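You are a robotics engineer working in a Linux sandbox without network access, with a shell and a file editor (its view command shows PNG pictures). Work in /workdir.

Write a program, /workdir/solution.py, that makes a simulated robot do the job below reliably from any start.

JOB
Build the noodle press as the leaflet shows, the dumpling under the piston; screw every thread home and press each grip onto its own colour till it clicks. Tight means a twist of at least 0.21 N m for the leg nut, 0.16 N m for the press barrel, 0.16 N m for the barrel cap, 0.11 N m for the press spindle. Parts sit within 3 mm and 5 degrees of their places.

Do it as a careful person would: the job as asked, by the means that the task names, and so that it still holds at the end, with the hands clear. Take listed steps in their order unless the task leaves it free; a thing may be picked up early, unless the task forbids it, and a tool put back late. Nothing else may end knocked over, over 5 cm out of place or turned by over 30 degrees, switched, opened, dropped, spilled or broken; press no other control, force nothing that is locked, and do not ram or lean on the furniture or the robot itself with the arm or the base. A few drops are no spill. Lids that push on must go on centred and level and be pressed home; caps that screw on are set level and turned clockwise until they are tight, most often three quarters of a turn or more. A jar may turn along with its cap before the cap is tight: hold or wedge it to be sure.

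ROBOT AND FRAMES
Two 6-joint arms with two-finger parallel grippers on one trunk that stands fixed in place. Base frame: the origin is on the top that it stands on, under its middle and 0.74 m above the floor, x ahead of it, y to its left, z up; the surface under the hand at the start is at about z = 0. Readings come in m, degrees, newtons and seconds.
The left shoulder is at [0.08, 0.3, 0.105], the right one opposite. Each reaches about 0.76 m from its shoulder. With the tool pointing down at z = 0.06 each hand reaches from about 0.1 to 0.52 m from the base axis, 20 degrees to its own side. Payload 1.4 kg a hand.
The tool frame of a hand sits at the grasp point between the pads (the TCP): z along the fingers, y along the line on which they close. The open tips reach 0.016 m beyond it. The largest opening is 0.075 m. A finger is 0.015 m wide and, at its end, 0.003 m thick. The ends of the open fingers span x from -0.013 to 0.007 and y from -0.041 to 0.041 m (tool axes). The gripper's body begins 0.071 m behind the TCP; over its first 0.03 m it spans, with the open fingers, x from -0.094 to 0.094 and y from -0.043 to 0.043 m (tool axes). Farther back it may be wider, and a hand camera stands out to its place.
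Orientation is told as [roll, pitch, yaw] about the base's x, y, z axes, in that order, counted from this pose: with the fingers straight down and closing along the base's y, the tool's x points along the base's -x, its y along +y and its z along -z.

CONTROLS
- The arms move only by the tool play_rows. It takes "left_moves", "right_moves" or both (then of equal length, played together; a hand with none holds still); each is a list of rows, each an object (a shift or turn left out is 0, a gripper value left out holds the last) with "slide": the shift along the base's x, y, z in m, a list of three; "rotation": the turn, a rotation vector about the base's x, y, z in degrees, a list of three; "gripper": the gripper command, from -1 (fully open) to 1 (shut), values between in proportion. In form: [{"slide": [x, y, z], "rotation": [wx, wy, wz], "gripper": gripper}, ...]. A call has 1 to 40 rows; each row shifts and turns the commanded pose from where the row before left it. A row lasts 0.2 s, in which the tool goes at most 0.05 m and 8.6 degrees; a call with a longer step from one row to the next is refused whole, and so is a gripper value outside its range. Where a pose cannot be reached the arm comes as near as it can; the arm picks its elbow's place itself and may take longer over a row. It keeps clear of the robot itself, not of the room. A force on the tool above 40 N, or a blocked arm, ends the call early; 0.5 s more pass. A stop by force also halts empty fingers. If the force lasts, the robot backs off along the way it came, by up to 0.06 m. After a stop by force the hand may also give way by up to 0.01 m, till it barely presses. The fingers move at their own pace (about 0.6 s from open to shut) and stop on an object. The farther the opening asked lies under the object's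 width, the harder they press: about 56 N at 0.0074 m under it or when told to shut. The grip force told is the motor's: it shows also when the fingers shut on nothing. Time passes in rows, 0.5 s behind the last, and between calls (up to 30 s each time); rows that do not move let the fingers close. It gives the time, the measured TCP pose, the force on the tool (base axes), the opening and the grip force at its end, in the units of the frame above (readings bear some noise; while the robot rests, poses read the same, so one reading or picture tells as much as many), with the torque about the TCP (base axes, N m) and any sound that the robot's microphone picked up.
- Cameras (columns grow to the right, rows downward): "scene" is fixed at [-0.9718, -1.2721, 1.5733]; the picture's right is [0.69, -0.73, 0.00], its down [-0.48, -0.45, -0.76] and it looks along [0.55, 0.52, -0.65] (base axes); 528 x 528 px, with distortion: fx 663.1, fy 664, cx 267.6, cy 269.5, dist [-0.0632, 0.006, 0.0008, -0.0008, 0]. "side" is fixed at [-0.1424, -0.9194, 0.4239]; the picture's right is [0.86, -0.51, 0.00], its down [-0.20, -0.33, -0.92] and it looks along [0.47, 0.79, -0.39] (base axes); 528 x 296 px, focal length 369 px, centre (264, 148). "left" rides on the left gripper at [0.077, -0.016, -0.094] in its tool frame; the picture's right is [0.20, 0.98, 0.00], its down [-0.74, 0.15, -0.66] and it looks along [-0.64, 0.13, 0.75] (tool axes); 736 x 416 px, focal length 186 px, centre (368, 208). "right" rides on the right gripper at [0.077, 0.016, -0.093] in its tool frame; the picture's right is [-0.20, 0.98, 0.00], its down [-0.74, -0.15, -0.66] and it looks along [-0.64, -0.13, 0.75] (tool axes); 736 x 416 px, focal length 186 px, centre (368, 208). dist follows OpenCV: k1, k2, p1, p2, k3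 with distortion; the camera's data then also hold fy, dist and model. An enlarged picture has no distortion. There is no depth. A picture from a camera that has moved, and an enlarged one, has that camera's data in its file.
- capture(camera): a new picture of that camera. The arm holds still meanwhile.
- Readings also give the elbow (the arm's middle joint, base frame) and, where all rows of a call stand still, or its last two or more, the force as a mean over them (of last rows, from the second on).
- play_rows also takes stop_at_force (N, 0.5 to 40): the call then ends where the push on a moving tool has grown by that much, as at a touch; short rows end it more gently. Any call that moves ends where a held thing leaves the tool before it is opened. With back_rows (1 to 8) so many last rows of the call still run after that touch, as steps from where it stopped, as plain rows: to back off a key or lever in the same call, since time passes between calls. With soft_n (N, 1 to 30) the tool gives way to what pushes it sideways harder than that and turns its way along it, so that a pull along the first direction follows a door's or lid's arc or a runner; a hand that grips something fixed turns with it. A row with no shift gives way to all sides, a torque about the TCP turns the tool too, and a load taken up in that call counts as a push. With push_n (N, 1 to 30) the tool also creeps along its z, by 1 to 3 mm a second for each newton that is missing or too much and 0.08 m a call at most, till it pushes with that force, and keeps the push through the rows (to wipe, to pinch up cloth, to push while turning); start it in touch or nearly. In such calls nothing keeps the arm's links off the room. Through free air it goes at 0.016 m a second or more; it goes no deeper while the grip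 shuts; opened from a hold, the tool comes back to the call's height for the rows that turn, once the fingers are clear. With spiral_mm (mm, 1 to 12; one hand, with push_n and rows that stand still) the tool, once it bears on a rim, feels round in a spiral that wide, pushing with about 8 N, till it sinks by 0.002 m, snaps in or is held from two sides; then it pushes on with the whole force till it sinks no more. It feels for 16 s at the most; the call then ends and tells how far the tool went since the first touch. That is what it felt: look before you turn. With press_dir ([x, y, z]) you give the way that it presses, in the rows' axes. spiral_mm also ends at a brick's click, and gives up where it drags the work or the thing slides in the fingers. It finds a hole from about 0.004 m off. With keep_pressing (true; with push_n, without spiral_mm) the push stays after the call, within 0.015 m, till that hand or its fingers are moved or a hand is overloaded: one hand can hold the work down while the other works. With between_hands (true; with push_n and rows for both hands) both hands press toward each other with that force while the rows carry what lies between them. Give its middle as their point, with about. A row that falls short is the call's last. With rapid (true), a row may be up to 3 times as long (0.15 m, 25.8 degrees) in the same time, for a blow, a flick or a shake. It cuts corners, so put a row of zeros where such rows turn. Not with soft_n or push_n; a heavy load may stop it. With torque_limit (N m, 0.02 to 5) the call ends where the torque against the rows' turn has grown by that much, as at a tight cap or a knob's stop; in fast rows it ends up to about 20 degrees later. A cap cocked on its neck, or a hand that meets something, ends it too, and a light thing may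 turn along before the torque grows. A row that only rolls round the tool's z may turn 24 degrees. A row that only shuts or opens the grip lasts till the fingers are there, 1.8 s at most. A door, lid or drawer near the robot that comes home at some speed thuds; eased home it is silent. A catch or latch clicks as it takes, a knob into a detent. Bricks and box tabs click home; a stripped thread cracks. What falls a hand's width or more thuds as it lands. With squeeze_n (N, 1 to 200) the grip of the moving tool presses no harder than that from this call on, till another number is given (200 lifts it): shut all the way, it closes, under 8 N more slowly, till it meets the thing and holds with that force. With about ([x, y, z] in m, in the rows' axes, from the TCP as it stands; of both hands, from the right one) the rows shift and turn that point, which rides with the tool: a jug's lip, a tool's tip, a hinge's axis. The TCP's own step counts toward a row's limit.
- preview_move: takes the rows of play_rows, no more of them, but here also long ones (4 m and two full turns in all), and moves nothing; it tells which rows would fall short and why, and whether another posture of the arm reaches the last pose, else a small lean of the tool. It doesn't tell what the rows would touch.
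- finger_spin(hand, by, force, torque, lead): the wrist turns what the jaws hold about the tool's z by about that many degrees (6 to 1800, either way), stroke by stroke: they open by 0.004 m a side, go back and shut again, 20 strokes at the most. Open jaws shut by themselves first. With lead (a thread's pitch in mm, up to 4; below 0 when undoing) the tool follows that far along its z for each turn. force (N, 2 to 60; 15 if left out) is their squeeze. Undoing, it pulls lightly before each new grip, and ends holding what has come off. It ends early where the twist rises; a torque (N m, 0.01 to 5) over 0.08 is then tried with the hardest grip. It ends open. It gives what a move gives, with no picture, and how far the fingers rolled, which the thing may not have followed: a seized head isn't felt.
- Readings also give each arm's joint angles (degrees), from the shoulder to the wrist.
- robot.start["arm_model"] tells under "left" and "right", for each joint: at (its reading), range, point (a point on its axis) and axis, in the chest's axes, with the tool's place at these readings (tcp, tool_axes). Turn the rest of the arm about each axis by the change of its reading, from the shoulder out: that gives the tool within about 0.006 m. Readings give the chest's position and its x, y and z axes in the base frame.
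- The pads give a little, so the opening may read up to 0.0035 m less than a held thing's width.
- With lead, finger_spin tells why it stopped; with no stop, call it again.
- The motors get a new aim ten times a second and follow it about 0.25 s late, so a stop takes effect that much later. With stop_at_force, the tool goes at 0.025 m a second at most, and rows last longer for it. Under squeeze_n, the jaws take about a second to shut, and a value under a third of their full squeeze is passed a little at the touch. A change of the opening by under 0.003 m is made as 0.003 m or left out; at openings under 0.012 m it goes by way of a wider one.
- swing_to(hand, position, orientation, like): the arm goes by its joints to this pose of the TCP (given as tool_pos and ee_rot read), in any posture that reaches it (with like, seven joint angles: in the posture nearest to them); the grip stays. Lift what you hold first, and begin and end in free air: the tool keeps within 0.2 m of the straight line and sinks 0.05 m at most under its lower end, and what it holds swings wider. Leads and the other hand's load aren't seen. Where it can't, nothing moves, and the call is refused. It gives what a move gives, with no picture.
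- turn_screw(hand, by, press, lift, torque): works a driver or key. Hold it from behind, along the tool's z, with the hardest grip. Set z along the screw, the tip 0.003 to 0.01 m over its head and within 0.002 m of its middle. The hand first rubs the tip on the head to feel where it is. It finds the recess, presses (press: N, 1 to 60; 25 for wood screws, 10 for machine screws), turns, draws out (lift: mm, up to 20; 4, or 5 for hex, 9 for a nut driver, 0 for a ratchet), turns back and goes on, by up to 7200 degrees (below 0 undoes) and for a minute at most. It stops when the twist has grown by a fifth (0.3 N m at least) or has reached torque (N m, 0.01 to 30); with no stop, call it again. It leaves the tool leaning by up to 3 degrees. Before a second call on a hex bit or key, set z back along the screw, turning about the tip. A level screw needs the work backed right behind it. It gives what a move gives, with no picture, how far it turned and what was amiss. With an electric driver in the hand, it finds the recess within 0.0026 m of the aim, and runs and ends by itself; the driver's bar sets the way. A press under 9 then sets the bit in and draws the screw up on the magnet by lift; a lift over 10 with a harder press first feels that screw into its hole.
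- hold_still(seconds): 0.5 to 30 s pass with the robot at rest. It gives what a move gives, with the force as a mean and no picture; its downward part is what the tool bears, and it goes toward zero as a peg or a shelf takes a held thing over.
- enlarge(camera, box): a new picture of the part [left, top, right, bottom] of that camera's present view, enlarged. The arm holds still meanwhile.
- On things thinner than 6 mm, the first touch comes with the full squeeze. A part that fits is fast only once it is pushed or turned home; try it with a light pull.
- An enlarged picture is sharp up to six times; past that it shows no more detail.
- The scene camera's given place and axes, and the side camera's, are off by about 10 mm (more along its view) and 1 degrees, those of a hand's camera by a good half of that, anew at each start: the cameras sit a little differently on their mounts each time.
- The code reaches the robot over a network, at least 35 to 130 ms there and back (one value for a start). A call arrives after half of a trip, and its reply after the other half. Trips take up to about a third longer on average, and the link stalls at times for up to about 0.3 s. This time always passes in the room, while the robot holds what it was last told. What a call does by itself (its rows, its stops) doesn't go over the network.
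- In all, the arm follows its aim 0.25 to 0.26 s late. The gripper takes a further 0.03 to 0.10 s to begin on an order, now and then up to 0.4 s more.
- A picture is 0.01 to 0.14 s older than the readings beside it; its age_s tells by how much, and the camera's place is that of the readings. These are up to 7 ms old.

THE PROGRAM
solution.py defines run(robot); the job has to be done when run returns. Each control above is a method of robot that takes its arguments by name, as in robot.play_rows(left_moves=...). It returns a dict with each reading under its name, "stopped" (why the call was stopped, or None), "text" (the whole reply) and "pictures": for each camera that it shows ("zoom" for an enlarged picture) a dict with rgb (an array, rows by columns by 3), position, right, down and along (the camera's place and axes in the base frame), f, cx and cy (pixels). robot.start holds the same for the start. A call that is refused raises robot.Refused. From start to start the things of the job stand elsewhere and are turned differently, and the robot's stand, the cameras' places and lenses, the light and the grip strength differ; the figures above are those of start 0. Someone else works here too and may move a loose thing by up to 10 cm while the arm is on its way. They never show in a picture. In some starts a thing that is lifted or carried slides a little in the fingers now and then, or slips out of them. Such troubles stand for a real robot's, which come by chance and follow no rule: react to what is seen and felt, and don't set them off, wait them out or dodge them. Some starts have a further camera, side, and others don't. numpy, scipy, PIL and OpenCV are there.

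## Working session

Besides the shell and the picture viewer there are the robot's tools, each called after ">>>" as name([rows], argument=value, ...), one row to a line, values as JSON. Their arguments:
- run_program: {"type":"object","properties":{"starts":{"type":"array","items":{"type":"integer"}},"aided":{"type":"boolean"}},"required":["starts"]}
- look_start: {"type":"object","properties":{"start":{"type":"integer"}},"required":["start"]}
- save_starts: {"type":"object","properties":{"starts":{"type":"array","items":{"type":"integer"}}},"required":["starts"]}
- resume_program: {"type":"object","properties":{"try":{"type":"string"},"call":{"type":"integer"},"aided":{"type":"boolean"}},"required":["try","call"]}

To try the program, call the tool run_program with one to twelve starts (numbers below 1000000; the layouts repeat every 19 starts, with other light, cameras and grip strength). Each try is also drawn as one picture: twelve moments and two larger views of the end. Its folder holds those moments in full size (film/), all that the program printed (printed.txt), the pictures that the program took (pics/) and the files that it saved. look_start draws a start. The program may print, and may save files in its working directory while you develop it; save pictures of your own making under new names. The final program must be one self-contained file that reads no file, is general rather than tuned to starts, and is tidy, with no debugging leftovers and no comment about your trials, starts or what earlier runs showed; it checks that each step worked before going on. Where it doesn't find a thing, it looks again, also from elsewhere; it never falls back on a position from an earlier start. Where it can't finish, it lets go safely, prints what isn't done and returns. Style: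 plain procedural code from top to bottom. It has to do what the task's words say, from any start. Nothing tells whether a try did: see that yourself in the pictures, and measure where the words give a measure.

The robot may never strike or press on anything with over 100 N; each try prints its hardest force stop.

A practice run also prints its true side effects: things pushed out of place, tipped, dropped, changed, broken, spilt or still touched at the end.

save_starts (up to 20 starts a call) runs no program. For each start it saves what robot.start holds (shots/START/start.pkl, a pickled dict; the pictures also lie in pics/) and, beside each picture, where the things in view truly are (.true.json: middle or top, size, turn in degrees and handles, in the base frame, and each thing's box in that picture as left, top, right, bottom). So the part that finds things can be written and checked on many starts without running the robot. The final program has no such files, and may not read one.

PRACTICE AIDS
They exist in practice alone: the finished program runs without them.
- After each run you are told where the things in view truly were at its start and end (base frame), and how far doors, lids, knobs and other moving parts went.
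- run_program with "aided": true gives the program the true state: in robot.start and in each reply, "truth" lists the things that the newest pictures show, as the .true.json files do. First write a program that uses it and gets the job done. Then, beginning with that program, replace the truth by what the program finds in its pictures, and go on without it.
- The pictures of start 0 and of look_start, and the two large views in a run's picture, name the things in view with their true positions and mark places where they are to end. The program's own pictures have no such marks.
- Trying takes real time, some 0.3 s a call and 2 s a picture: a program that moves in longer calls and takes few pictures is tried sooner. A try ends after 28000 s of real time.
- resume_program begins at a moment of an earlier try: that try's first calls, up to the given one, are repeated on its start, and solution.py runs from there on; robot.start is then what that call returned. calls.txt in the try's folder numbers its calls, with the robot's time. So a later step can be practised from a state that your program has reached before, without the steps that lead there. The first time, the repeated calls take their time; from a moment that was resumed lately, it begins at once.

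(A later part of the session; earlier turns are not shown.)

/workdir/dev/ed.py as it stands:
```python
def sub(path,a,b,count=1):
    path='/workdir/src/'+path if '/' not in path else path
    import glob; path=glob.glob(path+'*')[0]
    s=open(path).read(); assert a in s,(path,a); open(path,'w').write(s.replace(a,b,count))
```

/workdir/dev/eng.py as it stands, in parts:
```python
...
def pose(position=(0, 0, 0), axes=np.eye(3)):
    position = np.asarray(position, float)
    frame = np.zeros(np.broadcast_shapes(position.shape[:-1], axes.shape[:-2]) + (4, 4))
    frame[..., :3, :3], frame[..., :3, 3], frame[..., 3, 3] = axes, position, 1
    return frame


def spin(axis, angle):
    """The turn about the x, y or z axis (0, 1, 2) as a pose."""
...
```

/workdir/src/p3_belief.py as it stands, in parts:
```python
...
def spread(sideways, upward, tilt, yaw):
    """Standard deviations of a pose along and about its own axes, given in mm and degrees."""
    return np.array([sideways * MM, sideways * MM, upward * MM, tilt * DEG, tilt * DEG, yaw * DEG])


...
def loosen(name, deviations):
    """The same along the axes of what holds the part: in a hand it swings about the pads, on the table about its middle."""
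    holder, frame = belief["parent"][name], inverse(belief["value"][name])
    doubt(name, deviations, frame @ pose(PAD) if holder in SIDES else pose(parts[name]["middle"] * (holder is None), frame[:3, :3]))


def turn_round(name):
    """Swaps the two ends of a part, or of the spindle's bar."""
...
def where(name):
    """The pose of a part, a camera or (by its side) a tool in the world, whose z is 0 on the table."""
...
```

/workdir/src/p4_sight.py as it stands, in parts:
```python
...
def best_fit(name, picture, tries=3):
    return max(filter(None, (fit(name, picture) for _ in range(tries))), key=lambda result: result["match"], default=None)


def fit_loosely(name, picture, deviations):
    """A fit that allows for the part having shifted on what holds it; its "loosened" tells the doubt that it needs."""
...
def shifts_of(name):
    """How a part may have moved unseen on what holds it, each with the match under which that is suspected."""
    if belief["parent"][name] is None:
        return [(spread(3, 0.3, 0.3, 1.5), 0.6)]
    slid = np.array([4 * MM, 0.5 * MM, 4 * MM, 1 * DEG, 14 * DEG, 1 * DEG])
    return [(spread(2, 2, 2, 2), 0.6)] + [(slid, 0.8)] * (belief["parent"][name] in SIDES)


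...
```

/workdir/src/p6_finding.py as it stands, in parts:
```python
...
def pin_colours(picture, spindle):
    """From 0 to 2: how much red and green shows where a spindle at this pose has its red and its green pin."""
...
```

```bash
cd /workdir && cat src/p8_fitting.py src/p9_screwing.py src/pa_job.py
```

```text
# ---------------------------------------------------------------- putting parts in

ENTRIES = {
    # heights over the seat in mm at which the part meets its mouth and at which the hand has taken it far enough,
    # the radius of the fit (below 0 if the part has the hole), and the tilt in degrees with which it is worked in
    "dish": (3.5, 0, 40, 0),
    "leg": (22, 0, 9.9, 15),
    "plate": (25.6, 0, -4.75, 0),
    "nut": (15.6, 7, -4, 12),
    "die": (7, 0, 27, 6),
    "barrel": (7, 5.6, -31, 6),
    "dumpling": (75, 54, 21, 0),
    "piston": (39, 2, 24, 7),
    "cap": (10, 8, -28, 6),
    "spindle": (26, 23, 6, 0),
    "red grip": (17.3, 4, -3.8, 12),
    "green grip": (17.3, 4, -3.8, 12),
}


def move_part(side, name, frames, pace=0.5):
    """Takes the held part through these poses."""
    return play(side, joints_for(side, tool_for(name, frames)), pace)


def tipped(name, mouth, azimuth, shift, height, share=1.0):
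    """The part over its mouth, tipped toward the azimuth, its lowest point that far past the wall and that high."""
    radius, tilt = ENTRIES[kind_of(name)][2:]
    toe = pose([abs(radius) * MM, 0, 0])
    return (mouth @ spin(2, azimuth) @ pose([np.sign(radius) * shift, 0, height]) @ toe @ spin(1, share * tilt * DEG)
            @ inverse(toe) @ spin(2, -azimuth))


def tip_in(side, name, mouth, azimuth):
    """Dips one edge of the part past the rim, slides it against the wall and stands the part up."""
    radius, tilt = ENTRIES[kind_of(name)][2:]
    aside, dip = min(3.5, 0.5 * abs(radius)) * MM, min(2.2, abs(radius) * tilt * DEG) * MM
    for height in (7 * MM, 2.5 * MM, -dip):
        move_part(side, name, tipped(name, mouth, azimuth, -aside, height))
    move_part(side, name, tipped(name, mouth, azimuth, 5 * MM, -dip), 0.08)
    upright = [tipped(name, mouth, azimuth, 4.5 * MM, -dip - (1 - share) * 2 * MM, share) for share in (0.5, 0)]
    move_part(side, name, np.array([*upright, mouth @ raised(-5 * MM)]), 0.3)


def tipping_ways(side, name, mouth):
    """The azimuths toward which the part can be tipped, the easiest first."""
    azimuths = np.arange(45, 405, 90 if kind_of(name) == "leg" else 30) * DEG
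    tools = tool_for(name, np.array([[tipped(name, mouth, one, shift, -2 * MM) for one in azimuths] for shift in (-4 * MM, 6 * MM)]))
    costs = path_cost(side, tools)
    room = clearance(side, joints_for(side, tools[0]), arms[side]["gap"])
    return [azimuths[index] for index in np.argsort(costs) if costs[index] < np.inf and room[index] > -0.5 * MM]


def work_down(side, name, frame):
    """Lowers a part that has entered, and rocks a leg or the plate where it jams on the way."""
    lower(side, name, frame)
    for _ in range(3 * (kind_of(name) in ("leg", "plate"))):
        if not 2 * MM < miss_of(name, frame)[2] < (ENTRIES[kind_of(name)][0] - 4) * MM:
            return
        angles = np.linspace(0, 4 * np.pi, 25)[1:]
        sway = np.c_[np.cos(angles), np.sin(angles), -angles / 8, np.sin(angles), np.cos(angles), np.sin(angles / 2)]
        move_part(side, name, where(name) @ nudge(sway * spread(2, 2, 1.5, 1)), 0.25)
        lower(side, name, frame)


def slack_of(name):
    """How far off its seat's axis a part may seem to be when it has gone in."""
    return {"dish": 3.5, "dumpling": 4, "piston": 2}.get(name, 1.4) * MM


def aim_at(side, name, mouth, attempt, felt):
    """Where to try the mouth this time; pictures err most along the line of sight, which the rim's felt height shows."""
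    sight = mouth[:3, 3] - where(side + " camera")[:3, 3]
    sight /= length(sight)
    unsure = min(attempt, 4) / 4
    deeper = felt / min(sight[2], -0.5) * chance.uniform(1 - unsure, 1) + chance.normal() * unsure * 0.8 * MM
    aside = chance.normal(size=6) * unsure * spread(0.5, 0, 0, min(1.5, 0.04 / parts[name]["girth"]))
    return pose(deeper * sight) @ mouth @ nudge(aside)


def enter(side, name, holder, seat):
    """Works the held part into the mouth over its seat, as far as the hand can take it; tells whether it went in."""
    height, enough, _, tilt = ENTRIES[kind_of(name)]
    shallow = height - enough < 3.2
    felt = 0.0
    for attempt in range(8):
        look_at_fit(side, name, holder, seat)
        mouth = aim_at(side, name, where(holder) @ seat @ raised(height * MM), attempt, felt)
        ways = tipping_ways(side, name, mouth) if tilt and not (shallow and attempt % 2 == 0) else []
        if ways:
            tip_in(side, name, mouth, ways[attempt // (1 + shallow) % min(len(ways), 4)])
        else:
            move_part(side, name, mouth @ raised(5 * MM))
            settle(side, tool_for(name, mouth @ raised(2 * MM)), 0.7 * MM)
            move_part(side, name, mouth @ raised(-4.5 * MM), 0.05)
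        if miss_of(name, mouth)[2] < -2.5 * MM and not shallow:
            work_down(side, name, where(holder) @ seat @ raised(enough * MM))
            if miss_of(name, mouth)[2] < -6.5 * MM:
                return True
        look_at_fit(side, name, holder, seat)
        miss = miss_of(name, where(holder) @ seat @ raised(height * MM))
        if miss[2] < (0 if shallow else -min(6, 0.6 * (height - enough))) * MM and length(miss[:2]) < slack_of(name):
            return True
        felt = np.clip(miss[2] + 0.4 * MM, -2 * MM, 2 * MM)
        slide_to(side, raised(8 * MM - miss[2]) @ where(side), 0.2)
    slide_to(side, raised(0.025) @ where(side), 0.2)
    return False


def look_at_fit(side, name, holder, seat):
    around = np.vstack([corners_of(name), apply(where(holder) @ seat, parts[name]["corners"])])
    matches = inspect(side, holder, name, around=around)
    if rig["base astray"] and matches[0] < SEEN:
        lose("base")
        raise Trouble("the base is no longer where it was")
    check_held(side, name, matches[1])


# ---------------------------------------------------------------- screwing

THREADS = {  # pitch in mm, the twist in N m that has to be read for the thread to be surely tight, grasps for turning
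    "nut": (1.25, 0.5, [((0, 0), (12,), 27, (0,), 0, 0)]),
    "barrel": (2, 0.42, [((0, 0), (36,), 55, (0,), 0, 0)]),
    "cap": (2, 0.42, [((0, 0), (3,), 62, (0,), 0, 0)]),
    "spindle": (4, 0.33, [((x, 0), (55.5,), 16.5, (0, 180), tilt, abs(tilt) / 45 + abs(x) / 40)
                          for x in (0, -17, 17) for tilt in (-42, -32, -22, -12, 0, 12, 22, 32, 42)]),
}
STROKE_STEP = 5 * DEG


def pitch_of(name):
    """How far the part sinks as it is turned by one radian."""
    return THREADS[kind_of(name)][0] * MM / (2 * np.pi)


def sweeps_of(free):
    """How far clockwise a stroke can go from each step of a full turn, given at which steps the hand is free."""
    sweeps, count = np.zeros(free.shape), free.shape[-1]
    for index in range(2 * count - 1, -1, -1):
        sweeps[..., index % count] = free[..., index % count] * (sweeps[..., (index + 1) % count] + STROKE_STEP)
    return sweeps - STROKE_STEP


def joints_round(side, name, grasps):
    return joints_for(side, where(name) @ spin(2, -np.arange(0, 2 * np.pi, STROKE_STEP)) @ grasps[..., None, :, :])


def free_sweeps(side, name, grasp, gap):
    joints = joints_round(side, name, grasp)
    return sweeps_of((joint_room(joints) > 4 * DEG) & (clearance(side, joints, gap, skip=[name]) > 0))


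def plan_stroke(side, name):
    """The grasp, in the part's frame, from which the hand can turn the part farthest."""
    grasps, widths, dislikes = grasps_of(THREADS[kind_of(name)][2])
    starts = slice(1 if parts[name]["repeats"] else None)
    if name == "spindle":
        balls = moved_balls(grasps, np.vstack([hand_balls(widths[0] + more) for more in (5 * MM, OPENING)]))
        rooms = distance_to(parts[name], balls[..., :3].reshape(-1, 3)).reshape(len(grasps), -1) - balls[..., 3]
        dislikes = dislikes + 9 * (rooms.min(axis=1) < 0.4 * MM)
    bounds = sweeps_of(joint_room(joints_round(side, name, grasps)) > 4 * DEG)[:, starts].max(axis=1) - 0.3 * dislikes
    best = {"worth": -np.inf}
    for number in np.argsort(-bounds)[:12]:
        if bounds[number] > best["worth"]:
            sweeps = free_sweeps(side, name, grasps[number], open_gap(widths[number]))[starts]
            plan = {"grasp": spin(2, -sweeps.argmax() * STROKE_STEP) @ grasps[number], "width": widths[number],
                    "sweep": sweeps.max(), "worth": sweeps.max() - 0.3 * dislikes[number]}
            best = max(best, plan, key=lambda one: one["worth"])
    return best


def wind(side, name, angle, pace, lead=0.0, **options):
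    """Turns the part on clockwise, the motors being ahead by the lead; tells how far it went and what stopped it."""
    frame, tool, joints = where(name), where(side), arms[side]["joints"]
    angles = lead + np.linspace(0, angle, 3 + int(abs(angle) / STROKE_STEP))[1:]
    tools = frame @ raised(-angles * pitch_of(name)) @ spin(2, -angles) @ inverse(frame) @ tool
    stopped = play(side, joints_for(side, tools), pace, **options)
    rough = (joints - arms[side]["joints"])[[0, 5]].sum()
    done = rough - heading(spin(2, rough) @ where(side) @ inverse(tool))
    if belief["parent"][name] != side:
        belief["value"][name] = belief["value"][name] @ raised(-done * pitch_of(name)) @ spin(2, -done)
        doubt(name, spread(0.05, 0.3, 0.1, 4))
    return done, stopped


def swing_back(side, name, plan):
    """Opens the hand and takes it to the stroke's start: round the part if that way is free."""
    here, gap, start = inverse(where(name)) @ where(side), open_gap(plan["width"]), where(name) @ plan["grasp"]
    angle = heading(plan["grasp"] @ inverse(here)) % (2 * np.pi)
    angle -= 2 * np.pi * (angle > 300 * DEG)
    shares = np.linspace(0, 1, 3 + int(abs(angle) / STROKE_STEP))[1:]
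    joints = joints_for(side, where(name) @ spin(2, shares * angle) @ between(here, spin(2, -angle) @ plan["grasp"], shares))
    smooth = np.abs(np.diff(joints, axis=0)).max() < 25 * DEG
    if smooth and length(apply(here, PAD) - apply(plan["grasp"], PAD)) < 0.03 and clearance(side, joints, gap)[len(joints) // 8:].min() > -0.5 * MM:
        stopped = play(side, joints, 2.4, gap=gap, squeeze_n=200)
    else:
        set_gap(side, max(gap, arms[side]["gap"]), squeeze_n=200)
        get_clear(side)
        set_gap(side, gap)
        stopped = not come_to(side, start)
    if stopped:
        raise Trouble("the hand could not get round it")
    miss = miss_of(side, start)
    if abs(miss[2]) > 1.5 * MM or length(miss[:2]) > 3 * MM:
        settle(side, start, 1.5 * MM)


def tighten(side, name, plan):
    """Turns the seated part on in small steps, with the hardest grip; tells whether the twist was reached."""
    set_gap(side, 0, squeeze_n=200)
    lead = 0.0
    for _ in range(min(int(plan["sweep"] / STROKE_STEP), 14)):
        done, stopped = wind(side, name, STROKE_STEP, 0.3, lead)
        lead += STROKE_STEP - done
        if stopped or arms[side]["twist"] > THREADS[kind_of(name)][1]:
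            return not stopped
    return False


def note_coaxial(name, holder, seat):
    """Takes in that the part is on its seat's axis, at whatever height and turn."""
    here = inverse(where(holder) @ seat) @ where(name)
    constrain(name, holder, seat @ raised(here[2, 3]) @ spin(2, heading(here)), spread(0.3, 100, 0.5, 100))


def height_in_thread(side, name, holder, seat):
    """Looks at the part and tells how far it is above its seat."""
    confirm(side, name)
    miss = miss_of(name, where(holder) @ seat)
    if length(miss[:2]) > 2.5 * MM or lean(inverse(where(holder) @ seat) @ where(name)) > 4 * DEG:
        raise Trouble("it does not sit in its thread")
    note_coaxial(name, holder, seat)
    return miss[2]


def screw_home(side, name, holder, seat):
    """Turns a part that sits in its thread, stroke by stroke, till it is seated and tight."""
    travel_left = ENTRIES[kind_of(name)][1] * MM / pitch_of(name) + 4 * np.pi
    stopped = None
    for stroke in range(60):
        if stroke % 2 == 0 or stopped or name == "spindle":
            height = height_in_thread(side, name, holder, seat)
        plan = plan_stroke(side, name)
        if plan["worth"] < 5 * DEG or travel_left < 0:
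            break
        swing_back(side, name, plan)
        if stopped and height < (25 if name == "spindle" else 2.5) * MM:
            if tighten(side, name, plan):
                return
            stopped, travel_left = None, travel_left - np.pi
            continue
        squeeze = np.clip(0.54 / plan["width"], 9, 20)
        done, stopped = wind(side, name, plan["sweep"], 2.4, gap=0, squeeze_n=squeeze, torque_limit=0.13)
        travel_left -= max(done, np.pi / 2)
        if stopped:
            set_gap(side, open_gap(plan["width"]), squeeze_n=200)
    raise Trouble("it did not come tight")


# ---------------------------------------------------------------- the job

STEPS = (  # the leaflet's order: each part, what it goes on, and its seat's height there in mm
    ("dish", "base", 14), ("leg 1", "base", 14), ("leg 2", "base", 14), ("leg 3", "base", 14), ("plate", "base", 84.4),
    ("nut 1", "leg 1", 80.4), ("nut 2", "leg 2", 80.4), ("nut 3", "leg 3", 80.4), ("die", "plate", 10),
    ("barrel", "plate", 10), ("dumpling", "barrel", 3), ("piston", "barrel", 39), ("cap", "barrel", 68),
    ("spindle", "cap", 1), ("red grip", "spindle", 62), ("green grip", "spindle", 62))
HANDY = 1.7
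ATTEMPTS = 12


def seats_of(name, height):
    """The poses in its holder's frame at which the part is in place."""
    if "grip" in name:
        return pose([PIN_X[name.split()[0]] * MM, 0, height * MM]) @ likenesses(name)
    if "leg" not in name:
        return raised(height * MM) @ likenesses("nut" if name in ("spindle", "dumpling") else name)
    sockets = spin(2, LEG_ANGLES) @ pose([0.08, 0, height * MM])
    taken = [belief["value"][other][:2, 3] for other in rig["done"] if "leg" in other]
    return np.concatenate([socket @ likenesses(name) for socket in sockets
                           if all(length(socket[:2, 3] - place) > 0.03 for place in taken)])


def seat_under(name, holder, seats):
    """The seat on which the part sits, or in whose thread; None if it is elsewhere."""
    offsets = inverse(where(holder) @ seats) @ where(name)
    best = np.argmin(length(offsets[:, :3, 3]) + 0.01 * np.abs(heading(offsets)))
    centred = length(offsets[best, :2, 3]) < (4 if name in ("dish", "dumpling") else 2.5) * MM
    entered = offsets[best, 2, 3] < (ENTRIES[kind_of(name)][0] + 0.5 if kind_of(name) in THREADS else 2.5) * MM
    return seats[best] if centred and entered and lean(offsets[best]) < 5 * DEG else None


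def goals_of(name, holder, seats):
    """Where the hand has to take the part, from how far above it comes, and how far it then has to turn it."""
    mouth, release = ENTRIES[kind_of(name)][:2]
    sweep = {"nut": 30, "barrel": 60, "cap": 60, "spindle": 90}.get(kind_of(name), 0) * DEG
    return where(holder) @ seats @ raised(release * MM), (mouth - release + 12) * MM, sweep


def plan_from(name, frame, goals):
    """The plan to take the part to the goals, if it lay at this pose."""
    value, parent = belief["value"][name], belief["parent"][name]
    belief["value"][name], belief["parent"][name] = frame, None
    plan = plan_move(name, *goals)
    belief["value"][name], belief["parent"][name] = value, parent
    return plan


def nearest_arm(point):
    return "left" if point[1] > 0 else "right"


def handy_rests(name, goals, limit):
    """Poses on the table, each with those that look the same, from which the part can be taken handily to the goals."""
    places = free_places(name, [nearest_arm(middle_of(name)), nearest_arm(where("base")[:3, 3])])
    fallen = lean(where(name) @ likenesses(name)).min() > 25 * DEG
    tips = [tip for tip in TIPS[kind_of(name)] if tip == 0 or fallen and tip < 100] or TIPS[kind_of(name)]
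    for number, place in enumerate(places[:80:2]):
        rests = [frame for tip, frame in resting_poses(name, True) if tip == tips[number % len(tips)]]
        rest = rests[chance.integers(len(rests))]
        onward = plan_from(name, pose(place) @ rest, goals)
        if onward and onward["placing"] < min(limit, HANDY + 0.1 * number) and onward["cost"] < 2 * HANDY + 0.1 * number:
            leans = (0, -9, 9) if lean(rest) > 45 * DEG and name != "spindle" else (0,)
            frames = [pose(place) @ on_table(name, pose(axes=rest[:3, :3]) @ spin(0, one * DEG)) for one in leans]
            yield np.concatenate([frame @ likenesses(name) for frame in frames])


def plan_shift(name, goals, limit, depth=2):
    """A plan, with its poses, to set the part down where it can be taken on to the goals, if need be by more shifts."""
    plans, beyond_reach = [], []
    for _, frames in zip(range(10), handy_rests(name, goals, limit)):
        plan = plan_move(name, frames, 0.02)
        if plan and plan["cost"] < 2 * HANDY:
            return plan, frames
        plans += [(plan, frames)] if plan else []
        beyond_reach.append(frames)
    if depth and beyond_reach and not plans:
        return plan_shift(name, (np.concatenate(beyond_reach[:3]), 0.02), np.inf, depth - 1)
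    return min(plans, key=lambda one: one[0]["cost"], default=(None, None))


def bring(name, holder, seats):
    """Gets the part into a hand and over one of its seats; tells the arm and that seat."""
    plan = plan_move(name, *goals_of(name, holder, seats))
    for shifts in range(4):
        if plan and plan["cost"] + plan["placing"] < (3 + shifts) * HANDY and plan["placing"] < (1 + shifts / 2) * HANDY:
            break
        shift, frames = plan_shift(name, goals_of(name, holder, seats), plan["placing"] - 0.7 if plan else np.inf)
        if not shift:
            break
        take(name, shift)
        set_down(shift["side"], name, frames)
        plan = plan_move(name, *goals_of(name, holder, seats))
    if plan is None:
        raise Trouble("no grasp was found")
    take(name, plan)
    return plan["side"], seats[hover(plan["side"], name, *goals_of(name, holder, seats))]


def press_home(side):
    """Presses the held grip down its pin, harder each time, till it clicks."""
    for force in (12, 20, 28, 34):
        if not rig["clicked"]:
            push(side, -UP, force, 2.4)


def put_in(name, holder, seats):
    """Takes the part as far into its place as the hand can, and lets go; tells the arm."""
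    side, seat = bring(name, holder, seats)
    rig["clicked"] = False
    if not enter(side, name, holder, seat):
        raise Trouble("it did not go in")
    if "grip" in name:
        press_home(side)
    if name == "spindle":
        wind(side, name, 80 * DEG, 0.5)
    if name == "dumpling":
        settle(side, tool_for(name, where(holder) @ seat @ raised(ENTRIES[name][1] * MM)))
    let_go(side, name, holder)
    doubt("base", spread(0.4, 0, 0, 0.2))
    doubt(name, spread(3, 1.5, 2, 2))
    note_coaxial(name, holder, seat)
    if name == "dumpling":
        believe(name, seat, spread(2, 0.5, 0.5, 1), holder)
    if kind_of(name) not in THREADS:
        draw_back(side)
    confirm(side, name)
    return side


def find(name, holder, seats):
    """Looks for a part that is not where it was: where it may have dropped back or in, then all over the table."""
    last = rig["last seen"].get(name, where("base"))[:3, 3]
    seat = seats[np.argmin(length((where(holder) @ seats)[:, :3, 3] - last))]
    guesses = [(holder, seat @ raised(ENTRIES[kind_of(name)][1] * MM * (kind_of(name) in THREADS)))]
    rig["floor"] = 0.1
    for parent, frame in guesses + [rig["taken from"][name]] if name in rig["taken from"] else ():
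        if name not in parts and length(((where(parent) @ frame)[:3, 3] - last)[:2]) < 0.04:
            add_part(name, frame, spread(2, 1, 1.5, 3), parent)
            if look_from_elsewhere(nearest_arm(last), name) < SEEN + 0.15:
                del parts[name]
    if name in parts:
        return
    reach, views = 0.1 + 0.12 * rig["unrest"], round(2 + 5 * rig["unrest"])
    if not explore([name], last * [1, 1, 0], reach, views, fallen=True) and not comb(name, last * [1, 1, 0], 3):
        raise Trouble("it was not found")
    side = nearest_arm(middle_of(name))
    match = look_from_elsewhere(side, name)
    if (inspect(side, name)[0] if wrong_way_round(side, name) else match) < SEEN + 0.1:
        del parts[name]
        raise Trouble("what was taken for it is something else")


def put_aside(side, name):
    """Sets the held part down on a bare place: in a way that it can rest if the hand allows that, else as it is held."""
    places = pose(free_places(name, [side])[:24:4])[:, None, None]
    rests = np.array([frame for _, frame in resting_poses(name, True)])
    as_held = spin(2, np.arange(0, 360, 15) * DEG) @ on_table(name, pose(axes=where(name)[:3, :3]))
    frames = (places @ rests[:, None] @ likenesses(name)).reshape(-1, 4, 4)
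    if not len(reachable_goals(side, name, frames, 0.02)):
        frames = (places @ as_held).reshape(-1, 4, 4)
    set_down(side, name, frames)


def recover():
    """Frees both hands after a step that went wrong."""
    for side in SIDES:
        withdraw(side)
        for name in held_by(side):
            put_aside(side, name)


def install(name, holder, height):
    """Does one step of the leaflet, trying again after any trouble; tells whether it is done."""
    for attempt in range(ATTEMPTS):
        rig["unrest"] = 0.4 * attempt
        try:
            if attempt:
                recover()
            if "base" not in parts:
                rig["floor"] = 0.1
                find_base()
            seats, side = seats_of(name, height), nearest_arm(middle_of("base"))
            if name not in parts:
                find(name, holder, seats)
            rig["floor"] = 0.0
            if seat_under(name, holder, seats) is None:
                side = put_in(name, holder, seats)
            seat = seat_under(name, holder, seats)
            if seat is None:
                raise Trouble("it does not sit in its place")
            if kind_of(name) in THREADS:
                screw_home(side, name, holder, seat)
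                withdraw(side)
            rig["done"].append(name)
            return True
        except Trouble as trouble:
            print(f"{name}: {trouble}")
    return False


def leave():
    """Sets down what is still held and takes both hands away from the press."""
    for _ in range(3):
        try:
            recover()
            if all([park(side) for side in SIDES]):
                return
        except Trouble as trouble:
            print(f"leaving: {trouble}")


def run(robot):
    wake(robot)
    try:
        take_stock()
        for step in STEPS:
            if not install(*step):
                break
    except Trouble as trouble:
        print(trouble)
    leave()
    missing = [name for name, _, _ in STEPS if name not in rig["done"]]
    print("Not done: " + ", ".join(missing) if missing else "The press is built.")
```

```bash
cd /workdir && cat src/p5_motion.py; cat dev/traced.py dev/full.py dev/stress.py dev/tr.sh
```

```text
# ---------------------------------------------------------------- moving

TRAVEL_ROOM = 0.018
FRICTION = np.array([0.05, 0.15, 0.15, 0.6, 0.38, 0.55]) * DEG
rig = {}


class Trouble(Exception):
    """A step did not go as planned."""


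def read_tool(reply, side):
    axes = Rotation.from_euler("xyz", reply[side + "_ee_rot"], degrees=True).as_matrix()
    return pose(reply[side + "_tool_pos"] - ROOT[side], axes) @ DOWNWARD


def note_reading(reply):
    for side in SIDES:
        arms[side]["gap"] = reply[side + "_finger_gap"]
        arms[side]["grip"] = reply[side + "_finger_force"]
        arms[side]["force"] = np.array(reply[side + "_wrist_force"])
        arms[side]["twist"] = reply[side + "_ft_torque"][2]
        note_joints(side, solve_chain(read_tool(reply, side)))


def start_afresh(side):
    """At the start and after a stop, the motors are told to stay where they are."""
    arm = arms[side]
    arm.update({"told": chain(arm["joints"])[6], "aim": arm["joints"], "bias": np.zeros(6), "way": 0.0})


def order(control, **arguments):
    """Calls one of the robot's controls, and notices when a part has left a hand."""
    try:
        reply = getattr(rig["robot"], control)(**arguments)
    except rig["robot"].Refused as refusal:
        raise Trouble(str(refusal)) from None
    rig["clicked"] = rig.get("clicked") or "click" in reply["text"]
    if "left_tool_pos" in reply:
        note_reading(reply)
        for side in SIDES:
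            if side + "_moves" in arguments and (reply["stopped"] or "push_n" in arguments):
                start_afresh(side)
            for name in held_by(side):
                if arms[side]["gap"] < 0.35 * arms[side]["held width"]:
                    lose(name)
                    raise Trouble("it slipped out of the hand")
    return reply


def lose(name):
    """Forgets a part, but for where it was last."""
    rig["last seen"][name] = where(name)
    del parts[name]


def held_by(side):
    return [name for name in parts if belief["parent"][name] == side]


def rows_along(tools):
    return [{"slide": (last[:3, 3] - first[:3, 3]).tolist(),
             "rotation": (turn_vector(last[:3, :3] @ first[:3, :3].T) / DEG).tolist()} for first, last in zip(tools, tools[1:])]


def tell_motors(side, joints):
    """The poses, from the last one told, that take the joints through these readings in spite of their friction."""
    arm = arms[side]
    gain, limit = 1 - 0.65 * np.exp(-arm["way"] / (25 * DEG)), 0.1 * DEG + 0.03 * arm["way"]
    arm["bias"] = arm["bias"] + np.clip(gain * (arm["aim"] - arm["joints"]), -limit, limit)
    steps, leads = np.diff(np.vstack([arm["joints"], joints]), axis=0), [np.zeros(6)]
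    for step in steps:
        leads.append(np.clip(leads[-1] + step / (0.12 * DEG), -1, 1))
    tools = np.concatenate([arm["told"][None], chain(joints + arm["bias"] + FRICTION * leads[1:])[:, 6]])
    arm.update({"told": tools[-1], "aim": joints[-1], "way": length(steps).sum()})
    return tools


def rows_through(tools, pace):
    """Rows along a fine path of poses, at that share of the full speed, easing in and out."""
    steps = twist_of(inverse(tools[:-1]) @ tools[1:])
    efforts = np.r_[0, np.cumsum(np.maximum(length(steps[:, :3]) / 0.048, length(steps[:, 3:]) / (8.3 * DEG)) + 1e-9)]
    count = int(np.ceil(efforts[-1] / pace + (1 if efforts[-1] > 0.6 * pace else 0)))
    shares = np.r_[0.5, np.ones(count - 2), 0.5] if count > 1 else np.ones(1)
    marks = np.interp(np.cumsum(shares) / shares.sum() * efforts[-1], efforts, np.arange(len(tools)))
    indices = np.minimum(marks.astype(int), len(steps) - 1)
    return rows_along([tools[0], *tools[indices] @ nudge((marks - indices)[:, None] * steps[indices])])


def grip_row(gap):
    return {"gripper": float(np.clip(1 - 2 * gap / WIDEST, -1, 1))}


def play(side, joints, pace=1.0, gap=None, **options):
    """Sets the fingers' gap, if given, and sends the arm through these joint readings; tells why it was stopped."""
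    if np.isnan(joints).any():
        return "out of reach"
    rows = rows_through(tell_motors(side, np.atleast_2d(joints)), pace) + [{"slide": [0, 0, 0]}]
    rows = rows if gap is None else [grip_row(gap)] + rows
    for first in range(0, len(rows), 40):
        stopped = order("play_rows", **{side + "_moves": rows[first:first + 40]}, rapid=bool(pace > 1), **options)["stopped"]
        if stopped:
            return stopped
    return None


def slide_to(side, tool, pace=0.5, **options):
    """Takes the tool straight to a true pose."""
    return play(side, joints_for(side, between(where(side), tool, np.linspace(0, 1, 13)[1:])), pace, **options)


def read_way(side, way):
    """A true direction as the arm's readings count it."""
    here, there = chain(joints_for(side, pose(np.outer([0, 0.004], way)) @ where(side)))[:, 6, :3, 3]
    return np.nan_to_num((there - here) / length(there - here), nan=0.0).tolist()


def push(side, way, force, seconds, **options):
    """Feels its way along a direction till it bears with that force."""
    rows = [{"slide": [0, 0, 0]}] * min(40, round(seconds / 0.2))
    return order("play_rows", **{side + "_moves": rows}, push_n=force, press_dir=read_way(side, way), **options)


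def set_gap(side, gap, **options):
    return order("play_rows", **{side + "_moves": [grip_row(gap)]}, **options)


def clearance(side, joints, gap, load=None, skip=()):
    """The least distance between the arm, with a load of balls in its tool's frame, and anything else."""
    reachable = joint_room(joints) > 0
    result = np.full(reachable.shape, -1.0)
    if not reachable.any():
        return result
    balls = arm_balls(side, joints[reachable], gap, links=(3, 2, 1))
    hand = len(hand_balls(gap))
    if load is not None:
        balls = np.concatenate([moved_balls(true_chain(side, joints[reachable])[:, 6], load), balls], axis=1)
        hand += len(load)
    centres, radii = balls[..., :3], balls[..., 3]
    wall = where("leaflet")[0, 3] + 0.19 if "leaflet" in parts else 0.45 + 0.55 * centres[..., 2]
    gaps = np.minimum(centres[..., 2] - rig["floor"], wall - centres[..., 0])
    for name, model in parts.items():
        if name not in skip and belief["parent"][name] != side:
            frame = where(name)
            near = length(centres - apply(frame, model["middle"])) < model["radius"] + radii + 0.035
            if near.any():
                gaps[near] = np.minimum(gaps[near], distance_to(model, apply(inverse(frame), centres[near])))
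    other = arm_balls(OTHER[side], arms[OTHER[side]]["joints"], arms[OTHER[side]]["gap"])
    other = other[other[:, 3] > 0.004]
    for ball in other[(length(other[:, None, :3] - centres[:, ::8].reshape(-1, 3)) < 0.2).any(axis=1)]:
        gaps = np.minimum(gaps, length(centres - ball[:3]) - ball[3] - 0.02)
    own = true_chain(side, joints[reachable])
    for link, link_balls in ((0, ARM_BALLS[0]), (1, ARM_BALLS[1][:3])):
        for ball in np.moveaxis(moved_balls(own[:, link], link_balls), 1, 0):
            gaps[:, :hand] = np.minimum(gaps[:, :hand], length(centres[:, :hand] - ball[:, None, :3]) - ball[:, 3:])
    result[reachable] = np.minimum((gaps - radii).min(axis=1), 0.035)
    return result


def refused_rows(side, joints):
    """The steps between these joint readings at which the robot, which keeps clear of itself, would fall short."""
    tools = true_chain(side, joints)[:, 6]
    if length(tools[:, None, :2, 3] - [ROOT[side][:2], (0, 0)]).min() > 0.21:
        return []
    text = order("preview_move", **{side + "_moves": rows_along(chain(joints)[:, 6])})["text"]
    refused = re.search(r"fall short: row ([\d, ]+)", text)
    return [int(row) for row in re.findall(r"\d+", refused.group(1))] if refused else []


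def permitted(side, tools, gap):
    """Whether the hand may go to these poses, as far as that can be told from where it is."""
    if length(tools[:, None, :2, 3] - [ROOT[side][:2], (0, 0)]).min() > 0.21:
        return True
    if abs(arms[side]["gap"] - gap) > 2 * MM and not held_by(side):
        set_gap(side, gap, squeeze_n=200)
    goals = joints_for(side, tools)
    rows = refused_rows(side, np.vstack([np.linspace(arms[side]["joints"], goals[0], 8), goals[1:]])) or [0]
    too_far_to_tell = rows[0] < 7 and abs(arms[side]["joints"][0] - goals[0, 0]) > 25 * DEG
    return rows[-1] < 7 or too_far_to_tell


def load_balls(name, in_hand):
    samples = np.vstack(parts[name]["edges"])[::8, :3]
    points = apply(in_hand, np.vstack([parts[name]["corners"][::2], samples]))
    return np.c_[points, np.zeros(len(points))]


def load_of(side):
    return load_balls(held_by(side)[0], belief["value"][held_by(side)[0]]) if held_by(side) else None


def joint_line(first, last):
    return np.linspace(first, last, 2 + int(length((last - first) * [1, 1, 1, 0.6, 0.6, 0.4]) / 0.025))


def room_at(side, joints):
    """The clearance of the arm with its present grip and load."""
    return clearance(side, np.clip(joints, JOINT_LOW + 1e-3, JOINT_HIGH - 1e-3), arms[side]["gap"], load_of(side))


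def way_out(side, joints):
    """Joint readings close by, with more room, that the arm can go to straight from these."""
    for _ in range(3):
        room = room_at(side, joints[None])[0]
        if room > 0.7 * TRAVEL_ROOM:
            return
        twists = chance.normal(size=(200, 6)) * [0.012, 0.008, 0.012, 0.15, 0.15, 0.05] + [0, 0, -0.022, 0, 0, 0]
        ends = joints_for(side, true_chain(side, joints)[6] @ nudge(twists))
        ends = ends[joint_room(ends) > DEG]
        rooms = room_at(side, np.linspace(joints, ends, 7)[1:])
        worth = np.where(rooms.min(axis=0) > min(room, 3 * MM) - MM, rooms[-1] + 2 * rooms.min(axis=0), -1)
        if not len(ends) or worth.max() == -1:
            return
        joints = ends[worth.argmax()]
        yield joints


def get_clear(side):
    for joints in way_out(side, arms[side]["joints"]):
        play(side, joint_line(arms[side]["joints"], joints)[1:], 0.5)


def free_ways(side, start, goal, detours=120):
    """Ways to the goal that touch nothing known, as their corners in joint readings, the shortest first."""
    ends = np.array([start, goal])
    slack = room_at(side, ends) - MM

    def free(first, last):
        joints = joint_line(first, last)
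        needed = np.minimum(TRAVEL_ROOM, (slack + 0.03 * length(joints[:, None] - ends)).min(axis=1))
        return all((room_at(side, joints[some]) >= needed[some]).all() for some in (slice(None, None, 5), slice(None)))

    if free(start, goal):
        yield [start, goal]
    vias = chance.normal(size=(4 * detours, 6)) * [0.25, 0.35, 0.35, 0.4, 0.3, 0.3] + [0, -0.3, -0.1, 0, 0, 0]
    vias = vias * chance.uniform(0.2, 1.5, (len(vias), 1)) + start + (goal - start) * chance.uniform(-0.1, 1.1, (len(vias), 1))
    vias = vias[(joint_room(vias) > 4 * DEG) & (room_at(side, vias) > TRAVEL_ROOM + 0.005)]
    from_start, to_goal = [], []
    for via in vias[np.argsort(length(vias - start) + length(vias - goal))][:detours]:
        leaves, arrives = free(start, via), free(via, goal)
        if leaves and arrives:
            yield [start, via, goal]
        pairs = [(via, late) for late in to_goal[-3:] if leaves] + [(early, via) for early in from_start[-3:] if arrives]
        yield from ([start, early, late, goal] for early, late in pairs if not (leaves and arrives) and free(early, late))
        from_start += [via] * leaves
        to_goal += [via] * arrives


def ways_to(side, goal):
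    """The straight way if it is free, then ways that first leave and last enter any narrow place."""
    start = arms[side]["joints"]
    yield from free_ways(side, start, goal, 0)
    for _ in range(2):
        out, into = [start, *way_out(side, start)], [goal, *way_out(side, goal)]
        for _, corners in zip(range(12), free_ways(side, out[-1], into[-1])):
            yield out[:-1] + corners + into[-2::-1]


def travel(side, goal):
    """Takes the arm around all known things to these joint readings; tells whether it arrived."""
    for corners in ways_to(side, goal) if joint_room(goal) > 0 else ():
        legs = list(zip(corners, corners[1:]))
        steps = [np.linspace(*leg, 1 + min(12, 40 // len(legs)))[1:] for leg in legs]
        if not refused_rows(side, np.vstack([corners[0], *steps])):
            stopped = any(play(side, joint_line(*leg)[1:], 0.75 if held_by(side) else 1.0) for leg in legs)
            return not stopped and length(arms[side]["joints"] - goal) < 6 * DEG
    return False


def come_to(side, tool):
    """Travels to a true pose in a narrow place, the last of the way slowly; tells whether it arrived."""
    goal = joints_for(side, tool)
    way = [goal, *way_out(side, goal)] if joint_room(goal) > 0 else [goal]
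    return travel(side, way.pop()) and not any(
        play(side, joint_line(arms[side]["joints"], joints)[1:], 0.4) for joints in way[::-1])
from harness import *
import builtins
def near_truth(name):
    if name not in parts: return []
    return [(t[0][:2],t[1],t[2],t[3][0]) for t in truth_of(kind_of(name).split()[0] if 'grip' in name else kind_of(name)) if length(t[0]-middle_of(name))<.035][:1]
def wrap(fn,before=None,after=None):
    f=getattr(eng,fn)
    def g(*a,**k):
        x=before(*a,**k) if before else None
        r=f(*a,**k)
        if after: after(r,x,*a,**k)
        return r
    setattr(eng,fn,g)
def now(): return '[%d t%.0f]'%(H['n'],H['last']['t'])
def F(side): r=H['last']; return 'F%s T%.2f g%.1f'%(np.round(r[side+'_wrist_force']).astype(int),r[side+'_ft_torque'][2],r[side+'_finger_gap']/MM)
def rel(name,holder,seat): return mmdeg(miss_of(name,where(holder)@seat)).round(1)[:5] if name in parts else None
wrap('take',lambda name,plan: print(now(),'take',name,plan['side'],'cost %.2f placing %.2f tilt %.0f'%(plan['cost'],plan['placing'],lean(plan['grasp']@DOWNWARD)/DEG),where(name)[:3,3].round(3)))
wrap('set_down',lambda side,name,frames: print(now(),'set down',name))
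wrap('look_at_fit',lambda side,name,holder,seat: rel(name,holder,seat),lambda r,x,side,name,holder,seat: print('  ',now(),'fit',x,rel(name,holder,seat),F(side),near_truth(name)))
wrap('enter',None,lambda r,x,side,name,holder,seat: print('  ',now(),'entered' if r else 'NOT ENTERED',rel(name,holder,seat),F(side)))
wrap('wind',None,lambda r,x,side,name,angle,pace,*a,**o: print('  ',now(),'wind %.0f/%.0f tilt %.0f z%.1f'%(r[0]/DEG,angle/DEG,lean(where(side)@DOWNWARD)/DEG,where(name)[2,3]/MM),F(side),near_truth(name)))
wrap('height_in_thread',None,lambda r,x,side,name,holder,seat: print('  ',now(),'height %.1f'%(r/MM)))
wrap('find',lambda name,*a: print(now(),'find',name),lambda r,x,name,*a: print(now(),'found',name,where(name)[:3,3].round(3),'lean %.0f'%(lean(where(name))/DEG),near_truth(name)))
def _done(r,x,name,holder,height):
    print(now(),'DONE' if r else 'FAILED',name,near_truth(name)); checkpoint(name)
wrap('install',None,_done)
def do(*names):
    for step in STEPS:
        if step[0] in names: assert eng.install(*step)
wrap('lower',None,lambda r,x,side,name,frame: print('  ',now(),'lowered',mmdeg(miss_of(name,frame)).round(1)[:5],F(side),near_truth(name)))
wrap('push',None,lambda r,x,side,way,force,seconds,**o: print('  ',now(),'push',force,F(side),where(side)[:3,3].round(4),[near_truth(n) for n in held_by(side)]))
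def _stock(r,x):
    compare(H['truth']) if H['truth'] else None; checkpoint('stock')
wrap('take_stock',None,_stock)
_fl=eng.fit_loosely
def _loose(name,picture,dev):
    r=_fl(name,picture,dev)
    if r and dev[4]>.1 and r['match']>.5 and length(r['change'][3:])>6*DEG: print('  ',now(),'SLID?',name,'%.2f'%r['match'],mmdeg(r['change']).round(1))
    if r and abs(dev[0]-.0025)<1e-6: print('  ',now(),'way round',name,'%.2f'%r['match'])
    return r
eng.fit_loosely=_loose
def whole(robot):
    H['last']=robot.start; H['truth']=robot.start.get('truth',[]); H['show']=1
    eng.run(robot)

wrap('look_from_elsewhere',None,lambda r,x,side,name: print('  ',now(),'looked from elsewhere',name,'%.2f'%r,near_truth(name)))

_lr=eng.likely_rests
def _likely(name,picture,spots):
    g=_lr(name,picture,spots)
    st=state(); st['belief']=belief|{'cover':belief['cover'].astype(np.float32)}; st['comb']=(name,spots,H['truth'])
    pickle.dump((st,{'rgb':cv2.imencode('.jpg',picture['rgb'],[cv2.IMWRITE_JPEG_QUALITY,97])[1],'f':picture['f'],'cx':picture['centre'][0]+.5,'cy':picture['centre'][1]+.5},picture['side']),open('c%04d.pkl'%H['n'],'wb'))
    if g[0][0]>.45: print('  ',now(),'comb',['%.2f'%a for a,b in g],g[0][1][:3,3].round(3))
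    return g
eng.likely_rests=_likely
def all_truth(name): return [(t[0][:2],t[2],t[3][0]) for t in truth_of(kind_of(name).split()[0] if 'grip' in name else kind_of(name))]
wrap('comb',lambda name,*a: print('  ',now(),'combing; truth',all_truth(name)))
def stress(names,seed=0,sigma=.05):
    rng=np.random.default_rng(seed); left=set(names); _hover=eng.hover
    def hover(side,name,goals,rise,sweep=0.):
        if name in left and rise!=.02:
            left.discard(name); way=reachable_goals(side,name,goals,rise,sweep)[0]
            for _ in range(20):
                if travel(side,joints_for(side,pose([*rng.normal(size=2)*sigma,rise+rng.uniform(.0,.03)])@tool_for(name,goals[way]))): break
            print(now(),'DROP',name,'at',where(name)[:3,3].round(3),'base',where('base')[:2,3].round(3))
            lose(name); set_gap(side,arms[side]['gap']+.01); raise Trouble('dropped')
        return _hover(side,name,goals,rise,sweep)
    eng.hover=hover
import sys; sys.path.insert(0,'/workdir/dev')
from traced import *
import contextlib
def run(robot):
    with open('trace.txt','w',buffering=1) as f, contextlib.redirect_stdout(f):
        guard(whole)(robot)
    L=open('trace.txt').read().split('\n')
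    keep=[l[:130] for l in L if l and not l.startswith((' ','==','[')) or 'FAILED' in l or 'SLID' in l]
    print('\n'.join(keep[-25:]))
import sys; sys.path.insert(0,'/workdir/dev')
from traced import *
import contextlib
def work(robot):
    H['last']=robot.start; H['truth']=robot.start.get('truth',[]); H['show']=1; wake(robot); eng.take_stock()
    eng.ATTEMPTS=5; stress(['leg 1','leg 2','leg 3','nut 1','nut 2','nut 3','die','piston','cap','barrel','red grip','green grip'])
    bad=0
    for step in STEPS:
        if not eng.install(*step):
            bad+=1
            if 'nut' not in step[0] and 'grip' not in step[0] or bad>2: break
            try: recover()
            except Trouble: pass
    leave()
def run(robot):
    with open('trace.txt','w',buffering=1) as f, contextlib.redirect_stdout(f): guard(work)(robot)
#!/bin/bash
grep -v "wind\|height\|^==\|entered" /workdir/runs/$1*/trace.txt | cut -c1-${2:-160}
```

```bash
cd /workdir && PYTHONPATH=dev python - <<'E'
from ed import sub
sub('p4','''def fit_loosely(name, picture, deviations):
    """A fit that allows for the part having shifted on what holds it; its "loosened" tells the doubt that it needs."""
    before = belief["cover"].copy()
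    loosen(name, deviations)
    result = best_fit(name, picture, 3)
    loosened, belief["cover"] = belief["cover"], before
    return result and result | {"loosened": loosened}
''','''def fit_loosely(name, picture, deviations, swings=(0, 0, 0)):
    """A fit that allows for the part having shifted, or swung about the pads; "start" tells the belief that it needs."""
    value, cover, results = belief["value"][name], belief["cover"], []
    for swing in swings:
        belief["value"][name], belief["cover"] = pose(PAD) @ spin(1, swing * DEG) @ pose(-PAD) @ value, cover.copy()
        loosen(name, deviations)
        result = fit(name, picture)
        results += [result | {"start": (belief["value"][name], belief["cover"])}] if result else []
    belief["value"][name], belief["cover"] = value, cover
    return max(results, key=lambda result: result["match"], default=None)
''')
sub('p4','''    if belief["parent"][name] is None:
        return [(spread(3, 0.3, 0.3, 1.5), 0.6)]
    slid = np.array([4 * MM, 0.5 * MM, 4 * MM, 1 * DEG, 14 * DEG, 1 * DEG])
    return [(spread(2, 2, 2, 2), 0.6)] + [(slid, 0.8)] * (belief["parent"][name] in SIDES)
''','''    if belief["parent"][name] is None:
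        return [(0.6, spread(3, 0.3, 0.3, 1.5))]
    slid = np.array([4 * MM, 0.5 * MM, 4 * MM, 1 * DEG, 6 * DEG, 1 * DEG])
    return [(0.6, spread(2, 2, 2, 2))] + [(0.8, slid, (-36, -21, -7, 7, 21, 36))] * (belief["parent"][name] in SIDES)
''')
sub('p4','''    for deviations, suspect in shifts_of(name):
        if (result["match"] < suspect or result["surprise"] > 4.5) and result["extent"] > 150:
            loose = fit_loosely(name, picture, deviations)
            needed = result["match"] + (0.12 if result["surprise"] < 4.5 else -0.03)
            if loose and loose["match"] > max(needed, 0.5):
                result, belief["cover"] = loose, loose["loosened"]
''','''    for suspect, *shift in shifts_of(name):
        if (result["match"] < suspect or result["surprise"] > 4.5) and result["extent"] > 150:
            loose = fit_loosely(name, picture, *shift)
            needed = result["match"] + (0.12 if result["surprise"] < 4.5 else -0.03)
            if loose and loose["match"] > max(needed, 0.5) and loose["extent"] > 0.7 * result["extent"]:
                result, (belief["value"][name], belief["cover"]) = loose, loose["start"]
''')
sub('p7','''        result = fit_loosely(name, picture, spread(2.5, 2.5, 2, 2)) or {"match": 0}
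        scores.append(pin_colours(picture, where(name)) / 6 if name == "spindle" else result["match"])
        turn_round(name)
    if scores[1] < scores[0] + 0.06:
        return False
''','''        result = fit_loosely(name, picture, spread(2.5, 2.5, 2, 2)) or {"match": 0, "extent": 0}
        edges = result["extent"] * max(result["match"] - 0.35, 0)
        scores.append(pin_colours(picture, where(name)) if name == "spindle" else edges)
        turn_round(name)
    if scores[1] < (scores[0] + 0.35 if name == "spindle" else 1.07 * scores[0] + 1):
        return False
''')
E
grep -n "fit_loosely\|loosened\|def pin_colours" -A0 src/*.py; sed -n '/def pin_colours/,/^def /p' src/p6_finding.py; ls runs | tail -20; tail -3 runs/049*/calls.txt; grep -c . runs/049*/calls.txt; awk '{print $2}' runs/049*/calls.txt | head -3; head -5 runs/049*/calls.txt | cut -c1-200
```

```text
src/p4_sight.py:214:def fit_loosely(name, picture, deviations, swings=(0, 0, 0)):
--
src/p4_sight.py:242:            loose = fit_loosely(name, picture, *shift)
--
src/p6_finding.py:143:    result = result and result | {"name": name, "frame": frame, "loosened": belief["cover"]}
--
src/p6_finding.py:155:    belief["cover"] = best["loosened"]
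--
src/p6_finding.py:219:def pin_colours(picture, spindle):
--
src/p7_handling.py:204:        result = fit_loosely(name, picture, spread(2.5, 2.5, 2, 2)) or {"match": 0, "extent": 0}
def pin_colours(picture, spindle):
    """From 0 to 2: how much red and green shows where a spindle at this pose has its red and its green pin."""
    total = 0.0
    for colour, x in PIN_X.items():
        seen = apply(inverse(where(picture["side"] + " camera")) @ spindle, np.array([(x, 0, z) for z in range(62, 78)]) * MM)
        pixels = pixels_of(picture, seen)
        off = cv2.distanceTransform((~picture["masks"][colour]).astype(np.uint8), cv2.DIST_L2, 3)[spots_of(picture, pixels)]
        total += np.mean(inside(picture, pixels) & (off < 4 * MM * picture["f"] / seen[:, 2]))
    return total


def note_mat(picture):
046_start0
047_start0
048_start0
049_start1
050_start1
051_start1
052_start1
053_start1
054_start1
055_start1
056_start1
056_start2
056_start3
057_start1
058_start1
059_start1
060_start1
061_start2
062_start1
063_start1
934 1227.9 s enlarge
935 1229.9 s play_rows
936 1233.9 s play_rows
936
1.6
3.0
5.5
1 1.6 s play_rows
2 3.0 s play_rows
3 5.5 s play_rows
4 7.3 s play_rows
5 7.4 s capture
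```

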